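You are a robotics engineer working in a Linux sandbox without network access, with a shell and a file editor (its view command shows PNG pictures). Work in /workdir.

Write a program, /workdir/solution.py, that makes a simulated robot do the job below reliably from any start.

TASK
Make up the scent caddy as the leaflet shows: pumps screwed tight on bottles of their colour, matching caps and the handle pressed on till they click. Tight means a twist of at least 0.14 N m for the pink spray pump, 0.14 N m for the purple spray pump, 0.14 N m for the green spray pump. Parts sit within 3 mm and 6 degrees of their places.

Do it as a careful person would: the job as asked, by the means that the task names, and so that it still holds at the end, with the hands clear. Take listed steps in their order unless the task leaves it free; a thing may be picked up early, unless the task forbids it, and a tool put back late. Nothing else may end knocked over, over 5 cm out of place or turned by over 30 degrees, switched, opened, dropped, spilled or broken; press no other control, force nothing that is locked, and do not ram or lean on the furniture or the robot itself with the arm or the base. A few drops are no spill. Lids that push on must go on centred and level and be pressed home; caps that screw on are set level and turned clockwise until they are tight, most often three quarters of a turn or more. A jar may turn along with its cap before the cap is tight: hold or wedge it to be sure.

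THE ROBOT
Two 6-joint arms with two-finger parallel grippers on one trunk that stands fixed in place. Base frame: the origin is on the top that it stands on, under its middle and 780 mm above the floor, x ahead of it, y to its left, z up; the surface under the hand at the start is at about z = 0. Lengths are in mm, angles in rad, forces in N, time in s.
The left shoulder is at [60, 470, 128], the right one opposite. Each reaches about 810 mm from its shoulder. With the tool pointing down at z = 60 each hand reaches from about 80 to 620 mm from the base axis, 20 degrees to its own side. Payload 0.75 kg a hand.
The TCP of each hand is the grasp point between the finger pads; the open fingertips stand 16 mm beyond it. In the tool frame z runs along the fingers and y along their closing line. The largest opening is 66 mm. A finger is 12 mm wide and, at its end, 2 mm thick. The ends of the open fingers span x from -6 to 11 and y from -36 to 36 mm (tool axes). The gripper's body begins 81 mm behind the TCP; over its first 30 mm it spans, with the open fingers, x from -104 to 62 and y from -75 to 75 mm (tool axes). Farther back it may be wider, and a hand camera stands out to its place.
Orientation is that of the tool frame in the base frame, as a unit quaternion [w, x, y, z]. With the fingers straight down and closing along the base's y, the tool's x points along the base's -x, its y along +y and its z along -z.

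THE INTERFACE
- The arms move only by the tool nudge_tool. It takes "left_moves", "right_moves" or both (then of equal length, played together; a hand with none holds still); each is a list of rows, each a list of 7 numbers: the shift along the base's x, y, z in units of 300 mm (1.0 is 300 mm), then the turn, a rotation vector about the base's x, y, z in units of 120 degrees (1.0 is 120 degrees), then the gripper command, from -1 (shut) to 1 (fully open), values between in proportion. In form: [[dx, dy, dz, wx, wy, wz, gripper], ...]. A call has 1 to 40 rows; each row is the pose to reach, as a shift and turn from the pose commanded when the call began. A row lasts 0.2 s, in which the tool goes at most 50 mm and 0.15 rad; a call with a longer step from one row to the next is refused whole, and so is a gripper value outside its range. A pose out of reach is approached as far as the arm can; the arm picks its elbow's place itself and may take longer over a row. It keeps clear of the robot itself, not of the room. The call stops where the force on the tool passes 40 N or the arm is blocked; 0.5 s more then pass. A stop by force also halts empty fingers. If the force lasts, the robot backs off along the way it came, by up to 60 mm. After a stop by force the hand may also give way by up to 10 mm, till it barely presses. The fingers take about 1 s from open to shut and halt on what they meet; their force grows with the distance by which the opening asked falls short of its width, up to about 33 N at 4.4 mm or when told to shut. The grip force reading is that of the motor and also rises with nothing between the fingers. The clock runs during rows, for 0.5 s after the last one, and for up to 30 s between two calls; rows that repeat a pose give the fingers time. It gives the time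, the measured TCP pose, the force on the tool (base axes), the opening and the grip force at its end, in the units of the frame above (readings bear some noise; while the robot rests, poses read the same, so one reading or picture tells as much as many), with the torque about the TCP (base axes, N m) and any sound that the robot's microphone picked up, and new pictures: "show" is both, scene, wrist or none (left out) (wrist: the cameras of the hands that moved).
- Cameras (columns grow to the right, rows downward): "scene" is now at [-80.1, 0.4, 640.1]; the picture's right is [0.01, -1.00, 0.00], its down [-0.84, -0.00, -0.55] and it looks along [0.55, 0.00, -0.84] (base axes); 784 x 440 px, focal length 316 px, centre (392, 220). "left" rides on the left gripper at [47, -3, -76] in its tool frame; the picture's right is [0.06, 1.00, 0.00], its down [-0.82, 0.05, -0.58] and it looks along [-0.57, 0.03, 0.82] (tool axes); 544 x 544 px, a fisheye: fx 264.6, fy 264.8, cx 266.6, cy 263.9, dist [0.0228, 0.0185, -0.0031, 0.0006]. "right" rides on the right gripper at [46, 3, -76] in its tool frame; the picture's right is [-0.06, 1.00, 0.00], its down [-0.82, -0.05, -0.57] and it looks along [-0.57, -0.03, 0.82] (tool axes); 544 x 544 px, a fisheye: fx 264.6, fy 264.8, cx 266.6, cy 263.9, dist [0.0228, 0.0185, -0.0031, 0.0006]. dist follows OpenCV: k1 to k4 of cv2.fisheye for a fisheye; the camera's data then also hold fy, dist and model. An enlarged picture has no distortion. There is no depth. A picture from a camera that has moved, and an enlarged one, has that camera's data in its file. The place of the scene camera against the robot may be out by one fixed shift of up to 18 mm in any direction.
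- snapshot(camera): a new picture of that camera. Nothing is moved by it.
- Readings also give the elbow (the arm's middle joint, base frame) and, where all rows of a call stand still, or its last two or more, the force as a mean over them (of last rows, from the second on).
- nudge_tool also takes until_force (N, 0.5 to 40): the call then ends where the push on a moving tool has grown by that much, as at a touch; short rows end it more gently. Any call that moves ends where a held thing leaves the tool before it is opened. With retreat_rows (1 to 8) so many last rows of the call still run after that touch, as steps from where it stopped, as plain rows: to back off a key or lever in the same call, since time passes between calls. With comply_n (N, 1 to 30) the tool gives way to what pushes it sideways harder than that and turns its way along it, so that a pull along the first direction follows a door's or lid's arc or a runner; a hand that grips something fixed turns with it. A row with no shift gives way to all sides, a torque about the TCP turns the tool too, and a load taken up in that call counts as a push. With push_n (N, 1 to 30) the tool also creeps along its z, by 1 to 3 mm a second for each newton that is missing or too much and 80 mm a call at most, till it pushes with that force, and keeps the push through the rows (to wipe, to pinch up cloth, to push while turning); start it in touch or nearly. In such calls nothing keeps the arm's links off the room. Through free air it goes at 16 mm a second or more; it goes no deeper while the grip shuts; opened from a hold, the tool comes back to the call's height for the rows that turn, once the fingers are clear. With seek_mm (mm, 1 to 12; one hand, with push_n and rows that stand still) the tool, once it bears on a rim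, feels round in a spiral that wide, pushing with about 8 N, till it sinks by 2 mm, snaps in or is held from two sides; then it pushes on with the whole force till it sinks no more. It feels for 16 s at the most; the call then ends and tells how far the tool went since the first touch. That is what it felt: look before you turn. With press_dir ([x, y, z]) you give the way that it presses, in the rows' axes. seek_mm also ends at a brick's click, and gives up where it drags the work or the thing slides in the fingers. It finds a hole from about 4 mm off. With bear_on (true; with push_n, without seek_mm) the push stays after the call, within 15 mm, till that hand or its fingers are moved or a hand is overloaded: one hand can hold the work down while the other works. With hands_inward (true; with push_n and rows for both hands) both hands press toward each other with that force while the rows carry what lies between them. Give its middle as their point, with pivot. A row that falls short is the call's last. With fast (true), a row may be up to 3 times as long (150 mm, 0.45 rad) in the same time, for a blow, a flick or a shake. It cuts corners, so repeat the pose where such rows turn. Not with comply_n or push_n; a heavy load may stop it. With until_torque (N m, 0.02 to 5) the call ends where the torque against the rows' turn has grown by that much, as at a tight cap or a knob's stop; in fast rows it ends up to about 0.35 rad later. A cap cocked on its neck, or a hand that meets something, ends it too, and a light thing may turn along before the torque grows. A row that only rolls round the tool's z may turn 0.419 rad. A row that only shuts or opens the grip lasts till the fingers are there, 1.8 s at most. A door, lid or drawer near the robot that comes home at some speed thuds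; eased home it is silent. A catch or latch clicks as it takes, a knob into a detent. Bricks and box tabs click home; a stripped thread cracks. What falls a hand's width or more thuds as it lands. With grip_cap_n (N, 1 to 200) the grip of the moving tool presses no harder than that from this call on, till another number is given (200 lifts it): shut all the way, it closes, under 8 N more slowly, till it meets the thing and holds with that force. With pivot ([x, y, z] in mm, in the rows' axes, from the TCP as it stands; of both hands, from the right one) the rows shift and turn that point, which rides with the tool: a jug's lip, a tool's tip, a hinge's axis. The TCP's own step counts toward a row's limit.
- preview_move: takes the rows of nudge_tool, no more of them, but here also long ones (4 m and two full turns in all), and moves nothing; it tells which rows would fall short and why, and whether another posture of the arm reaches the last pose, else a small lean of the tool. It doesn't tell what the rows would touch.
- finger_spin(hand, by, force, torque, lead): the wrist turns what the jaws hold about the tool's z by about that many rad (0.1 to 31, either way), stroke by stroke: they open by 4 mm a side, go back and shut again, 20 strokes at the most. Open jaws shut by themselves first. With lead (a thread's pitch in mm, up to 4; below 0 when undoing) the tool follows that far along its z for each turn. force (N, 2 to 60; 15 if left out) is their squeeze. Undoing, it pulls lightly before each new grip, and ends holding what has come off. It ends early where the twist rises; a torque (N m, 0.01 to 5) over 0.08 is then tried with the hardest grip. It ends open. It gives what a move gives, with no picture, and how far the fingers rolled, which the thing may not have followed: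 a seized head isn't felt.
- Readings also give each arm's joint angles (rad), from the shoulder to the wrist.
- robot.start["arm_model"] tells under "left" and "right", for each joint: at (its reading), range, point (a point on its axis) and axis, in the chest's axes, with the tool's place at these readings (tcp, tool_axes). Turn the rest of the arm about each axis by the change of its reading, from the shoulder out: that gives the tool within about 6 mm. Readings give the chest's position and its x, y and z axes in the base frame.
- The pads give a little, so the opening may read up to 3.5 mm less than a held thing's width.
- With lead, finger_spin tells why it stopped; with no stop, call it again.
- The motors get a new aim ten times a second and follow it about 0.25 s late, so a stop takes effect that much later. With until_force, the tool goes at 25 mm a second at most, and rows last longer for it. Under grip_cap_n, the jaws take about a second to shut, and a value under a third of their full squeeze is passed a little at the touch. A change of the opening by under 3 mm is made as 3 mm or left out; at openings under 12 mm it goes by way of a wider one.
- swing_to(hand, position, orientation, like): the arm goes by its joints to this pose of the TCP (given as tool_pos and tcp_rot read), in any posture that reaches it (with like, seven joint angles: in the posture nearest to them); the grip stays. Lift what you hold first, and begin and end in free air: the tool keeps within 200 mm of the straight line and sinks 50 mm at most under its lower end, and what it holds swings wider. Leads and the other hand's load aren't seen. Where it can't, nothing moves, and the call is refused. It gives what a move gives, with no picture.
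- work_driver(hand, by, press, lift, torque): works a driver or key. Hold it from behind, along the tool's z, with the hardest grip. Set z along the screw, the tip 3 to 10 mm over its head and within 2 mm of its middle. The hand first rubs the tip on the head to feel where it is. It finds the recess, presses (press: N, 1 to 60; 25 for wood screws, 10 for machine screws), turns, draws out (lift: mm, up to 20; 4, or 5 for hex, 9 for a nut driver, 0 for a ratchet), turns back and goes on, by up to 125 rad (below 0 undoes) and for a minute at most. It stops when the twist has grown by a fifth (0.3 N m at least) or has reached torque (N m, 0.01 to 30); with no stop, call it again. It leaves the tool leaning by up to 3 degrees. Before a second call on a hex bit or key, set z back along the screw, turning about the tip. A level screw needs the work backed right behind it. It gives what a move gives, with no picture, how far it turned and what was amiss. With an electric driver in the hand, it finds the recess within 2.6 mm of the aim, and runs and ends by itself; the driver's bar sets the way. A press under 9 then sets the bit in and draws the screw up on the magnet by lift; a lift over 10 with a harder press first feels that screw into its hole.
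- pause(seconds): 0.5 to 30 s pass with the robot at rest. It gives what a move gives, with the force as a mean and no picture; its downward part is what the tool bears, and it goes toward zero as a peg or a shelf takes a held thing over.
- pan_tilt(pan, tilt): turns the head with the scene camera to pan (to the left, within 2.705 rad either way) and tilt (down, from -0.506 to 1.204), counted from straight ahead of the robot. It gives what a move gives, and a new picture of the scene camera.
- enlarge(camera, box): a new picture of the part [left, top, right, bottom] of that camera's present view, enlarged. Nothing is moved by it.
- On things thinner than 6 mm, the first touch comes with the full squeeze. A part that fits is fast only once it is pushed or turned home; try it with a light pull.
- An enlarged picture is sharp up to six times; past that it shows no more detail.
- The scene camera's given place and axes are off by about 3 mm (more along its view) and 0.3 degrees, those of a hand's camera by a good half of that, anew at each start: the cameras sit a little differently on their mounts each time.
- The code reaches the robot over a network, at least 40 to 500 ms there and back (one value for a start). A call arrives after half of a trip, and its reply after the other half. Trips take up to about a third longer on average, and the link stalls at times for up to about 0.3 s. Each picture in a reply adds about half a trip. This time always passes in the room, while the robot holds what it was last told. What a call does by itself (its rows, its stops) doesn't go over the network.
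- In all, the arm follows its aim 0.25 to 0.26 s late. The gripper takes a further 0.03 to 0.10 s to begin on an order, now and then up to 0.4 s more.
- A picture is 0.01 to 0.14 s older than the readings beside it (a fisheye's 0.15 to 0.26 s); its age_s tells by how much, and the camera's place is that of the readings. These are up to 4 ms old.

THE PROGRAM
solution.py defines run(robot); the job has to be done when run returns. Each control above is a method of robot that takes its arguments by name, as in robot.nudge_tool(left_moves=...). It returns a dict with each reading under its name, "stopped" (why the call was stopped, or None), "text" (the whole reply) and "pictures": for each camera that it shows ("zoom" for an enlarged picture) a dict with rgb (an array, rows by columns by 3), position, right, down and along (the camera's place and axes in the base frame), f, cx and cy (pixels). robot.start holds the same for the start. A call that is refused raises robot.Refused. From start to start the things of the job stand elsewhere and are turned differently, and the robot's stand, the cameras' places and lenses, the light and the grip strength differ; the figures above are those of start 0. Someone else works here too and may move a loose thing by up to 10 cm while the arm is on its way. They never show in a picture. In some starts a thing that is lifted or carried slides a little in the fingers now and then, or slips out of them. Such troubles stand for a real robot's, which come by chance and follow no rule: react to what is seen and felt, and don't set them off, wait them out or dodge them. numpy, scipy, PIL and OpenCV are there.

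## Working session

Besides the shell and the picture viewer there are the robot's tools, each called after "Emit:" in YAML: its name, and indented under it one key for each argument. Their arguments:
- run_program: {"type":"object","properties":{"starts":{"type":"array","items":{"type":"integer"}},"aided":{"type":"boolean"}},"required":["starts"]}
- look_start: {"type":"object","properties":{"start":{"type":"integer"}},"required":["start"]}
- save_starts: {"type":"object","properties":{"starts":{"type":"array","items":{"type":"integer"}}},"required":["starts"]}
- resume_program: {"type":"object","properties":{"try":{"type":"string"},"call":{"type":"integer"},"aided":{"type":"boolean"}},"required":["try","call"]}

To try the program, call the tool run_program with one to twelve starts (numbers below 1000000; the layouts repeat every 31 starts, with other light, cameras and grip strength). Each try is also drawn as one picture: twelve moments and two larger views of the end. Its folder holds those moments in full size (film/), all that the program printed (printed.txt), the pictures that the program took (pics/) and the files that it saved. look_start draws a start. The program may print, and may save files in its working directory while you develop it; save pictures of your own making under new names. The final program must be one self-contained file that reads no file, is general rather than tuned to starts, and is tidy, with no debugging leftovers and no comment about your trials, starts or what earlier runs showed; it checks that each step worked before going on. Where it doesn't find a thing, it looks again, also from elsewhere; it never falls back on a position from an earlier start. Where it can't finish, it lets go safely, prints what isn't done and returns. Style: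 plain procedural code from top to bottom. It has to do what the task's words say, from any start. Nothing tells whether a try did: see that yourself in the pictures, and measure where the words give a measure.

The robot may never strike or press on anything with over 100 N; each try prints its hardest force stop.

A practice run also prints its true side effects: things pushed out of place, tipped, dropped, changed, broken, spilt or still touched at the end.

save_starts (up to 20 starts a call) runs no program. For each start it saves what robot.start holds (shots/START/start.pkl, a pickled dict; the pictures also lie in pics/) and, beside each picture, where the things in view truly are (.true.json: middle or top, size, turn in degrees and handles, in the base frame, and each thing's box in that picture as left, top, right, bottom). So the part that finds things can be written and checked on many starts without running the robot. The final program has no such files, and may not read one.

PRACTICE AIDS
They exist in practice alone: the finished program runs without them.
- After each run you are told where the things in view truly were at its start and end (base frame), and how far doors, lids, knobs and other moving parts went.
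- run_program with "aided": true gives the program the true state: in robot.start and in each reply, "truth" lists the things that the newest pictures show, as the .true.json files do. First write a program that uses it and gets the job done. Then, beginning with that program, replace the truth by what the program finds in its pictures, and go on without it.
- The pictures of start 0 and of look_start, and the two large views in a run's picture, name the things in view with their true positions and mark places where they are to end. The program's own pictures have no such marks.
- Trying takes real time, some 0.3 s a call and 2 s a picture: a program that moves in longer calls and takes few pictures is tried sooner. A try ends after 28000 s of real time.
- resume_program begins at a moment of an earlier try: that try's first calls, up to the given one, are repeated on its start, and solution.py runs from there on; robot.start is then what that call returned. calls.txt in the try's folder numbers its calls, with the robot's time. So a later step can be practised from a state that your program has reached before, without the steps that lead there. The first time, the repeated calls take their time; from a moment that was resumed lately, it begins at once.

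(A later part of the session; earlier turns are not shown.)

```bash
cd /workdir && dev/lg 016_start0 'SCREW' 'PLAN' 220 | grep  'ROLL\|twist\|SCREW\|stopped' | grep -v 'text:' | head -24; dev/lg 016_start0 'PLAN pink cap' 'PLAN purple cap' 330 | grep -v 'fit ' | tail -32;  dev/lg 016_start0 'PLAN handle' 'xxx' 330 | grep -v 'fit '
```

```text
[157] SCREW (np.float64(0.9106594170987479), 'left')
[175] ROLL -2.79 q6=2.697 lag6=0.001 M=0.049 tilt=0.6
[176] ROLL 0.10 q6=2.611 lag6=-0.013 M=-0.091 tilt=0.5
[180] twist [ 5. 6.1 7. 10. ]
[183] ROLL 5.30 q6=-2.690 lag6=-0.014 M=-0.108 tilt=0.4
[187] twist [ 7.8 10.8 7.8 9.8]
[189] ROLL -5.40 q6=2.697 lag6=-0.004 M=0.089 tilt=0.7
[192] ROLL 5.40 q6=-2.695 lag6=-0.009 M=-0.111 tilt=0.3
[196] twist [11.1 9.1 9.1 12.1]
[198] ROLL -5.39 q6=2.691 lag6=0.000 M=0.079 tilt=0.5
[201] ROLL 5.40 q6=-2.691 lag6=-0.015 M=-0.112 tilt=0.3
[205] twist [12.2 11.2 11.1 11.1]
[207] ROLL -5.40 q6=2.688 lag6=0.004 M=0.049 tilt=0.6
[210] t=323 left [ 0.1 -0.1 -2.6 -1.4 1.4 51. ] {'until_torque': 0.17} -> [335.7 40.4 117. ] F [ 4.7 -6.9 4.4] w 25.8 {'stopped': 'stopped in row 19 (left hand): the torque grew by the amount asked; the commanded pose is
[210] ROLL 5.39 q6=0.038 lag6=0.002 M=0.060 tilt=0.9
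[214] twist [-7.9 -2.8 -5.9 -5. ]
[215] ROLL 0.10 q6=-0.040 lag6=-0.020 M=-0.360 tilt=0.7
[219] twist [34. 32. 33. 33.]
[268] SCREW (np.float64(1.7805850916097323), 'right')
[285] ROLL -2.72 q6=-2.700 lag6=0.004 M=0.072 tilt=0.5
[286] ROLL 0.10 q6=-2.609 lag6=0.013 M=-0.040 tilt=0.7
[290] twist [8.1 5.1 6.1 9. ]
[293] ROLL 5.30 q6=2.697 lag6=0.011 M=-0.079 tilt=0.4
[297] twist [8.9 4.9 7.9 8.9]
[470] err [ -1.4 -0.7 -15.5 0.7 -0.3 0.1]
[470] TRUTH {[336, 44, 140], 'yaw': 139, 'tilt': 2, [126, 154]}
[471] t=755 right [-1.4 -1.6 -5.6 1. -0.4 -0.3] -> [336.6 39.8 146.4] F [ 6. 10.9 0.9] w 23.5 
[473] err [ 0.2 1.1 -7.1 0.2 0.1 -0.1]
[473] TRUTH {[334, 43, 131], 'yaw': 139, 'tilt': 3, [118, 145]}
[474] t=758 right [ 0.5 1.1 -12.6 -0.5 0.5 -0.3] -> [336.6 39.4 142.5] F [-2.4 -3.3 -0.1] w 23.5 
[476] err [ 1. 1.4 -3.2 -0.1 -0. -0. ]
[476] TRUTH {[334, 43, 128], 'yaw': 139, 'tilt': 3, [114, 141]}
[477] t=762 right [ 0. 0. 0. -0. 0. 0.] {'push_n': 5, 'press_dir': [0, 0, -1]} -> [337.5 42.2 141. ] F [-0.1 -0.8 6.2] w 23.4 
[477] text: 
[479] err [ 0.2 -0.2 -2.5 0.1 -0.2 -0.1]
[479] TRUTH {[335, 45, 126], 'yaw': 138, 'tilt': 1, [113, 140]}
[480] t=766 right [ 0. 0. 0. -0. 0. -0.] {'push_n': 10, 'press_dir': [0, 0, -1]} -> [338.9 43.4 140.8] F [ 2. 2.2 11.3] w 23.0 
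[480] text: 
[482] err [-0.4 -0.9 -3.1 0.4 -0.3 -0.1]
[482] TRUTH {[337, 47, 127], 'yaw': 136, 'tilt': 2, [113, 140]}
[483] t=771 right [ 0. 0. 0. -0. -0. -0.] {'push_n': 15, 'press_dir': [0, 0, -1]} -> [339.8 44.9 137.1] F [ 2.3 0.7 16.2] w 22.2 
[483] text: 
[485] err [-1.3 -2. -1.6 0.7 -0.4 -0.1]
[485] TRUTH {[336, 46, 126], 'yaw': 126, 'tilt': 3, [112, 140]}
[486] t=775 right [ 0. 0. 0. -0. -0. -0.] {'push_n': 20, 'press_dir': [0, 0, -1]} -> [340.7 47.7 132.9] F [-0.4 1.7 22. ] w 22.2 
[486] text: 
[488] err [-3.8 -5.2 -1.5 -0.1 0.6 -0.2]
[488] TRUTH {[337, 49, 126], 'yaw': 127, 'tilt': 5, [112, 141]}
[489] t=779 right [ 0. 0. 0. 0. -0. -0.] {'push_n': 25, 'press_dir': [0, 0, -1]} -> [342.4 50.9 133.2] F [ 1.5 0.7 25.8] w 22.2 
[489] text: 
[491] err [-3.7 -7.6 -2.7 0.7 -0.2 -0.1]
[491] TRUTH {[339, 52, 127], 'yaw': 127, 'tilt': 5, [113, 142]}
[492] t=782 right [ 0. 0. 0. 0. -0. -0.] -> [337.8 48.3 112.6] F [ 0. -0.3 15.2] w 45.1 
[493] t=785 right [-4.2 -3. 59.8 0. 0.4 -0.1] -> [331.2 36.3 128.5] F [-0.5 0.7 -2.5] w 45.1 
[495] TRUTH {[334, 41, 126], 'yaw': 124, 'tilt': 0, [113, 139]}
[495] PLAN purple cap right 1.0259713144971774
[601] PLAN handle left 1.7879895108322108
[602] t=938 right [-108.3 -320.7 143.3 -1.3 7.6 -60.4] -> [ 227.7 -399.3 323.7] F [3. 1.8 4.5] w 45.0 
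[603] t=939 left [0. 0. 0. 0. 0. 0.] -> [227.6 397.1 335.2] F [-1.5 -0.8 0.3] w 37.8 
[604] t=944 left [ 198.2 -171.4 -107.2 -22.3 -26.4 -87. ] -> [421.3 224.7 220. ] F [-6.5 2.4 -1.3] w 37.8 
[605] err [ -1.2 -0.2 -63.4 -0.6 0.1 -0.6]
[606] t=946 left [ -1. 0.4 -28.4 -0.4 0.5 -0.3] -> [422. 225.7 198.4] F [ 1.6 -0.1 2.8] w 37.8 
[607] err [ -2.6 -0.7 -40.9 0.1 0.6 -0.2]
[608] t=949 left [ -3.2 -4.1 -23.1 0.1 0.2 -0.4] -> [420.7 225.4 174.6] F [0.5 0.9 1.8] w 37.8 
[609] err [ -1.7 -0.2 -16.4 -0. 0.2 -0.2]
[610] t=952 left [ 0.1 -0.7 -17.2 -0. -0.1 0. ] -> [422.7 224.6 158. ] F [ 1.6 -0.4 3. ] w 37.8 
[611] err [-3.3 0.8 0.3 -0. 0.6 -0.2]
[612] t=954 left [ 0. 0. 0. 0. -0. 0.] {'grip_cap_n': 200} -> [422. 224.6 155.2] F [-0.1 1.3 0.9] w 14.9 
[613] t=956 left [ 0. 0. 0. 0. -0. 0.] {'grip_cap_n': 200} -> [421.9 224.6 155.2] F [-2.5 0.3 1.9] w 14.9 
[614] t=958 left [ 0.1 0.6 52.9 -0.3 -1.4 0. ] -> [419.7 225.3 192.7] F [-0.3 0.6 -5. ] w 14.9 
[616] t=964 left [ -89.6 -243.3 40.9 -0.6 0.5 -0.3] -> [334.9 -22.3 232.7] F [ 6.6 -10. 3.3] w 14.9 
[618] err [ 0.2 0.9 -48.1 -0.5 0. 0.2]
[618] TRUTH {[335, -21, 161], 'yaw': -90, 'tilt': 0, [85, 237]}
[619] t=967 left [ 2. 2.6 -18.1 -0.5 -0. 0.4] -> [334.4 -22.2 217. ] F [ 6.7 -10.2 3.2] w 14.9 
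[621] err [ 1.9 1.3 -31.7 -0.1 -0.3 0. ]
[621] TRUTH {[333, -21, 145], 'yaw': -90, 'tilt': 0, [69, 220]}
[622] t=970 left [ 1.5 1.7 -9.7 -0.1 -0.3 0.1] -> [335.5 -18.1 208.3] F [ 6.3 -9.7 2.5] w 14.9 
[624] err [ 0.6 -2.7 -22.7 -0.1 -0.3 -0.2]
[624] TRUTH {[335, -17, 135], 'yaw': -90, 'tilt': 0, [60, 211]}
[625] t=973 left [ -3.9 -6.3 -16. 0.8 0.3 -0.7] -> [335.5 -20.6 206. ] F [ 1.2 -2.4 2.5] w 14.9 
[627] err [ -1.9 2. -18.2 0.6 1.1 0.1]
[627] TRUTH {[335, -20, 133], 'yaw': -90, 'tilt': 1, [56, 209]}
[628] t=976 left [ 4.9 1.8 -9.4 1.1 1.4 0.3] -> [334.9 -19.7 194.3] F [-3.2 4.6 -0.6] w 14.9 
[630] err [ 0.3 -0.2 -6.9 -0.1 -0.1 0.2]
[630] TRUTH {[334, -19, 121], 'yaw': -90, 'tilt': 0, [46, 196]}
[631] t=979 left [ 0.4 -0.3 0.2 -0.3 -0.3 0.7] -> [336. -19.8 193. ] F [-3.2 4.6 -1.2] w 14.9 
[633] err [ 0. -0.2 -6.8 -0. -0.1 -0.1]
[633] TRUTH {[335, -19, 121], 'yaw': -90, 'tilt': 0, [45, 196]}
[634] t=982 left [-1.1 -0.7 -6.4 0.1 -0. -0.2] -> [335.8 -20.5 189.9] F [ 0.5 -1.4 2.4] w 14.9 
[636] err [-0.5 0.7 -3.4 0. 0.1 -0.1]
[636] TRUTH {[335, -20, 117], 'yaw': -90, 'tilt': 0, [42, 192]}
[637] t=986 left [ 0. 0. 0. 0. 0. -0.] {'push_n': 5, 'press_dir': [0, 0, -1]} -> [335.6 -21.8 187.8] F [-0.4 1. 7.5] w 14.9 
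[637] text: 
[639] err [-0.9 1.1 -0.6 -0. 0.2 -0.1]
[639] TRUTH {[335, -21, 115], 'yaw': -90, 'tilt': 0, [40, 190]}
[640] t=991 left [ 0. 0. 0. 0. -0. -0.] {'push_n': 10, 'press_dir': [0, 0, -1]} -> [335.7 -20.7 187.2] F [ 1.4 -1.1 11.8] w 14.9 
[640] text: 
[642] err [-1. 1.1 -0.5 -0.1 0.2 -0. ]
[642] TRUTH {[335, -21, 115], 'yaw': -90, 'tilt': 0, [40, 190]}
[643] t=995 left [ 0. 0. 0. 0. -0. -0.] {'push_n': 15, 'press_dir': [0, 0, -1]} -> [336.2 -21.8 186.3] F [-0.4 1.2 17.1] w 14.9 
[643] text: 
[645] err [-1.1 1.1 -0.2 -0.5 0.1 0. ]
[645] TRUTH {[336, -22, 115], 'yaw': -90, 'tilt': 1, [39, 191]}
[646] t=999 left [0. 0. 0. 0. 0. 0.] {'push_n': 20, 'press_dir': [0, 0, -1]} -> [336.6 -21.8 186.4] F [-0.7 5.2 22.5] w 14.9 
[646] text: 
[648] err [-1.1 1.1 -0.3 -0.5 -0.1 0. ]
[648] TRUTH {[336, -22, 115], 'yaw': -90, 'tilt': 1, [39, 191]}
[649] t=1004 left [ 0. 0. 0. 0. 0. -0.] {'push_n': 25, 'press_dir': [0, 0, -1]} -> [340.2 -21.8 186.1] F [-1.2 8.4 27.5] w 14.9 
[649] text: 
[651] err [-0.8 1. -0.2 -0.5 -1.5 0. ]
[651] TRUTH {[338, -22, 115], 'yaw': -90, 'tilt': 2, [39, 192]}
[652] t=1007 left [ 0. 0. 0. -0. 0. 0.] -> [338.1 -19. 157.6] F [-2.7 4.2 9. ] w 37.9 
[653] t=1010 left [-3.5 4.1 59.6 0.3 -0.2 -0. ] -> [333.8 -13.5 186.6] F [ 0.7 0.8 -5.3] w 38.1 
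[655] TRUTH {[335, -20, 115], 'yaw': -90, 'tilt': 0, [40, 190]}
[656] t=1017 left [-111.1 415.2 106.7 23.8 26.4 86.7] -> [222.6 400.3 318.4] F [ 3.4 -1.9 4.1] w 38.1 
```

View /workdir/runs/016_start0/film.png

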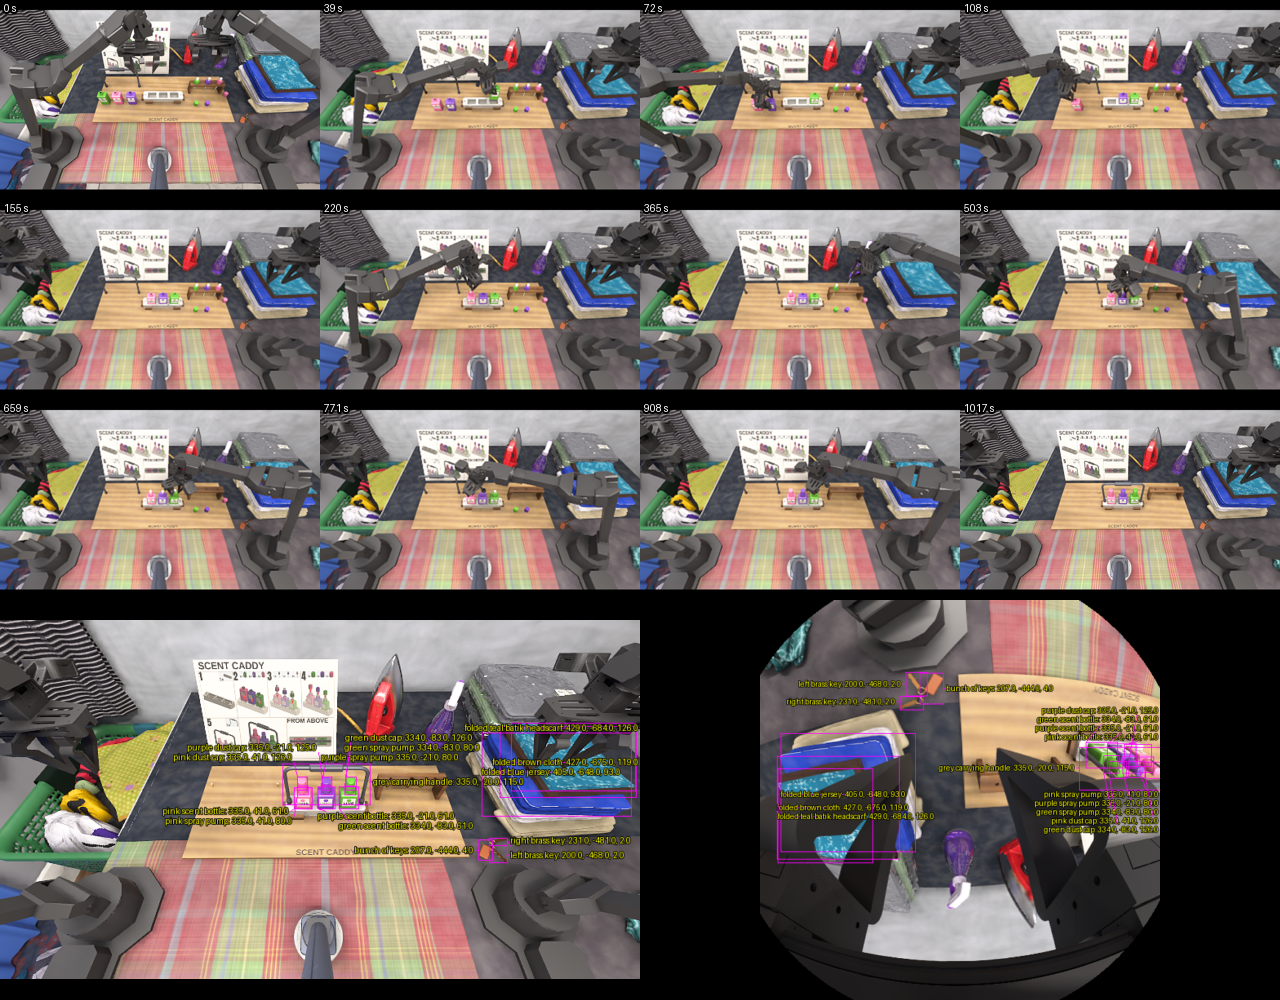

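```bash
cd /workdir && wc -l dev/parts/*.py dev/*.py && cat dev/parts/00_head.py dev/parts/10_shapes.py
```

```text
   28 dev/parts/00_head.py
  182 dev/parts/10_shapes.py
  238 dev/parts/20_vision.py
  164 dev/parts/30_arms.py
   86 dev/parts/40_motion.py
   51 dev/parts/50_looking.py
   65 dev/parts/60_planning.py
   23 dev/cal0.py
   37 dev/common.py
   64 dev/hooks.py
   26 dev/kin0.py
   13 dev/t1.py
   19 dev/t2.py
   56 dev/t3.py
   36 dev/t4.py
   27 dev/t5.py
   23 dev/t6.py
   18 dev/t7.py
   23 dev/x1.py
   46 dev/x2.py
   20 dev/x3.py
   90 dev/xc.py
 1335 total
"""Makes up the scent caddy: bottles, pumps, caps and handle, in the leaflet's order."""
import functools

import cv2
import numpy as np
from scipy.spatial import ConvexHull
from scipy.spatial.transform import Rotation

# Sizes of the parts in mm.
POCKETS = {"pink": 62.0, "purple": 0.0, "green": -62.0}   # along the holder, as on the leaflet
PEG = 101.0          # handle pegs from the holder's middle
BODY = 80.0          # height of a bottle's shoulder
TUBE = 66.0          # dip tube below the collar
GRIP = 143.0         # the handle's grip above its sockets
FINGER = [(-5, 0, 16), (9, 0, 16), (-5, 3, 16), (9, 3, 16), (-28, 0, -55), (28, 0, -55),
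          (-28, 30, -48), (28, 30, -48), (-20, 30, -81), (20, 30, -81), (-20, 0, -81), (20, 0, -81)]
HUES = {"green": (100, 32), "purple": (277, 38), "pink": (340, 25)}   # middle and half width
WOOD = np.array([212.0, 165.0, 108.0])
X, Y, Z = np.eye(3)
JOINTS = [0, 1, 3, 4, 5, 6]
WRIST = 200.0        # from the wrist to the TCP
STRETCH = 594.0      # the farthest that the wrist is sent from the shoulder
SEAT = np.array([2, 2, 2, 0.005, 0.005, 0.005])  # how far a hand camera may sit off, in mm and rad
OPENING = 66.0
LOOSE = [4, 4, 0.3, 0.3, 0.3, 6]    # how far a resting thing may be off, in mm and degrees
SLIP = [3, 1.5, 3, 1.5, 5, 2]       # the same for a held thing, in the tool's axes
SPARE = 22.0                        # by how much the fingers open beyond what they take
LIFT = {"bottle": 65, "pump": 100, "cap": 55, "handle": 50}   # room needed above a grasp


# ---------------------------------------------------------------- poses

def pose(position=(0, 0, 0), rotation=None):
    T = np.eye(4)
    T[:3, 3] = position
    if rotation is not None:
        T[:3, :3] = rotation
    return T


def spin(vector):
    return cv2.Rodrigues(np.array(vector, float))[0]


def turn(axis, degrees):
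    return spin(axis * np.radians(degrees))


def rotvec(R):
    return Rotation.from_matrix(R[:3, :3]).as_rotvec()


def inv(T):
    return pose(-T[:3, :3].T @ T[:3, 3], T[:3, :3].T)


def apply(T, points):
    return np.asarray(points, float) @ T[:3, :3].T + T[:3, 3]


def raised(T, rise):
    return pose(T[:3, 3] + Z * rise, T[:3, :3])


def stepped(T, step):
    """T shifted by step[:3] and turned about its own origin by step[3:]."""
    return pose(T[:3, 3] + step[:3], spin(step[3:]) @ T[:3, :3])


def gap(A, B):
    """The step that leads from B to A."""
    return np.r_[A[:3, 3] - B[:3, 3], rotvec(A[:3, :3] @ B[:3, :3].T)]


def lean(T):
    return np.degrees(np.arccos(np.clip(T[2, 2], -1, 1)))


def heading(T):
    return np.degrees(np.arctan2(T[1, 0] - T[0, 1], T[0, 0] + T[1, 1]))


def unit(v):
    return v / np.maximum(np.linalg.norm(v, axis=-1, keepdims=True), 1e-12)


def angle_about(axis, a, b):
    """The turn about the axis that takes a toward b."""
    return np.arctan2(axis @ np.cross(a, b), a @ b - (axis @ a) * (axis @ b))


# ---------------------------------------------------------------- shapes

def solid(points, kind):
    """A convex piece of one colour, with its faces and edges."""
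    points = np.asarray(points, float)
    hull = ConvexHull(points)
    faces = hull.equations
    edges = []
    for f, neighbours in enumerate(hull.neighbors):
        for k, g in enumerate(neighbours):
            if g > f and faces[f, :3] @ faces[g, :3] < 0.99999:
                a, b = points[np.delete(hull.simplices[f], k)]
                cuts = np.linspace(a, b, int(np.linalg.norm(b - a) / 15) + 2)
                edges += [np.r_[p, q, faces[f], faces[g]] for p, q in zip(cuts, cuts[1:])]
    centre = (points.min(0) + points.max(0)) / 2
    edges = np.array(edges)
    return {"kind": kind, "points": np.unique(np.vstack([edges[:, :3], edges[:, 3:6]]), axis=0), "edges": edges,
            "faces": np.unique(np.round(faces, 4), axis=0), "centre": centre,
            "radius": np.linalg.norm(points - centre, axis=1).max()}


def block(centre, size, radius=0.0, all_round=True):
    """Corner points of a box with rounded edges (only the upright ones unless all_round)."""
    signs = np.array([[x, y, z] for x in (-1, 1) for y in (-1, 1) for z in (-1, 1)])
    if not radius:
        return centre + signs * np.array(size) / 2
    quarter = np.radians([0, 22.5, 45, 67.5, 90])
    rises = np.radians([0, 30, 60, 90]) if all_round else [0]
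    corner = np.array([[np.cos(a) * np.cos(b), np.sin(a) * np.cos(b), np.sin(b)]
                       for a in quarter for b in rises]) * radius
    core = np.array(size) / 2 - radius * np.array([1, 1, all_round])
    return (centre + signs[:, None] * (core + corner)).reshape(-1, 3)


def lathe(profile, at=(0, 0), sides=28):
    """Points of a body turned about z from (radius, height) pairs."""
    a = np.arange(sides) * 2 * np.pi / sides
    return np.vstack([np.c_[at[0] + r * np.cos(a), at[1] + r * np.sin(a), np.full(sides, z)]
                      for r, z in profile])


def rod(a, b, radius, sides=14):
    a, b = np.array(a, float), np.array(b, float)
    R = Rotation.align_vectors([b - a], [[0, 0, 1]])[0].as_matrix()
    return apply(pose(a, R), lathe([(radius, 0), (radius, np.linalg.norm(b - a))], sides=sides))


def board_shape():
    """The board with its jig, rack and holder; the origin is on the table under the holder."""
    pieces = [solid(block((10, 0, 4.5), (320, 740, 9)), "wood"),
              solid(block((0, 0, 24.5), (52, 222, 29), 8, False), "white"),
              solid(block((50, -245, 81), (40, 190, 8)), "brown")]
    for s in (-1, 1):
        pieces += [solid(block((50, -245 + 89 * s, 43), (40, 12, 68)), "brown"),
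                   solid(block((0, 117.5 * s, 16), (36, 12, 14)), "brown"),
                   solid(block((32.5, 80 * s, 16), (12, 40, 14)), "brown"),
                   solid(block((-32.5, 80 * s, 16), (12, 40, 14)), "brown"),
                   solid(lathe([(3.5, 39), (3.5, 49), (1.5, 52)], (0, PEG * s), 12), "white")]
    return pieces + [solid(block((0, y, 39), (38, 50, 0.1)), "pocket") for y in POCKETS.values()]


def room_shape():
    """The table, and the space round the board that is left to other things, in the board's axes."""
    boxes = [((0, 0, -20), (700, 1100, 40)), ((245, 0, 135), (100, 1000, 270)),
             ((50, 520, 70), (300, 100, 140)), ((50, -520, 70), (300, 100, 140))]
    return [solid(block(centre, size), "room") for centre, size in boxes]


def bottle_shape(colour):
    """Origin in the middle of the foot, label toward -x."""
    return [solid(block((0, 0, BODY / 2), (33.6, 45.8, BODY), 4), colour),
            solid(lathe([(8.8, BODY), (8.8, 95)]), colour),
            solid(block((-16.9, 0, 51.9), (0.2, 34.5, 36.3)), "label")]


def pump_shape(colour):
    """Origin in the middle of the collar's lower rim."""
    return [solid(lathe([(13.3, 0), (13.3, 15), (13.0, 18)]), colour),
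            solid(lathe([(9, 18), (9, 25)]), colour),
            solid(lathe([(6.8, 25), (6.8, 37.8)]), "white"),
            solid(lathe([(1.7, -TUBE), (1.7, 0)], sides=10), "tube")]


def cap_shape(colour):
    """Origin in the middle of the rim."""
    return [solid(lathe([(11.6, 0), (11.6, 24.6), (10.2, 26)]), colour)]


def handle_shape():
    """Origin midway between the mouths of the two sockets."""
    pieces = [solid(block((0, 0, GRIP), (16, 80, 14), 3), "grey")]
    for s in (-1, 1):
        bend = [(0, s * (PEG - 22 + 22 * np.sin(a)), GRIP - 22 + 22 * np.cos(a))
                for a in np.radians([0, 30, 60, 90])]
        line = [(0, 40 * s, GRIP)] + bend + [(0, PEG * s, 21)]
        pieces += [solid(rod(a, b, 5), "grey") for a, b in zip(line, line[1:])]
        pieces.append(solid(lathe([(7.7, 0), (7.7, 15), (5, 21)], (0, PEG * s), 20), "grey"))
    return pieces


@functools.cache
def hand_shape(width):
    """Rail, motor, both camera mounts and the fingers at this opening, in tool axes."""
    boxes = [((0, 0, -96), (58, 152, 32)), ((-4, 0, -165), (64, 60, 110)),
             ((-66, 0, -122), (80, 48, 58)), ((46, 0, -88), (34, 26, 22))]
    pieces = [solid(block(centre, size), "hand") for centre, size in boxes]
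    return pieces + [solid([(x, s * (width / 2 + y), z) for x, y, z in FINGER], "hand") for s in (-1, 1)]


@functools.cache
def shape(name):
    """The pieces of a thing, such as "board" or "pink pump"."""
    *colour, kind = name.split()
    return {"board": board_shape, "bottle": bottle_shape, "pump": pump_shape, "cap": cap_shape,
            "handle": handle_shape, "room": room_shape}[kind](*colour)


def kind_of(name):
    return name.split()[-1]
```

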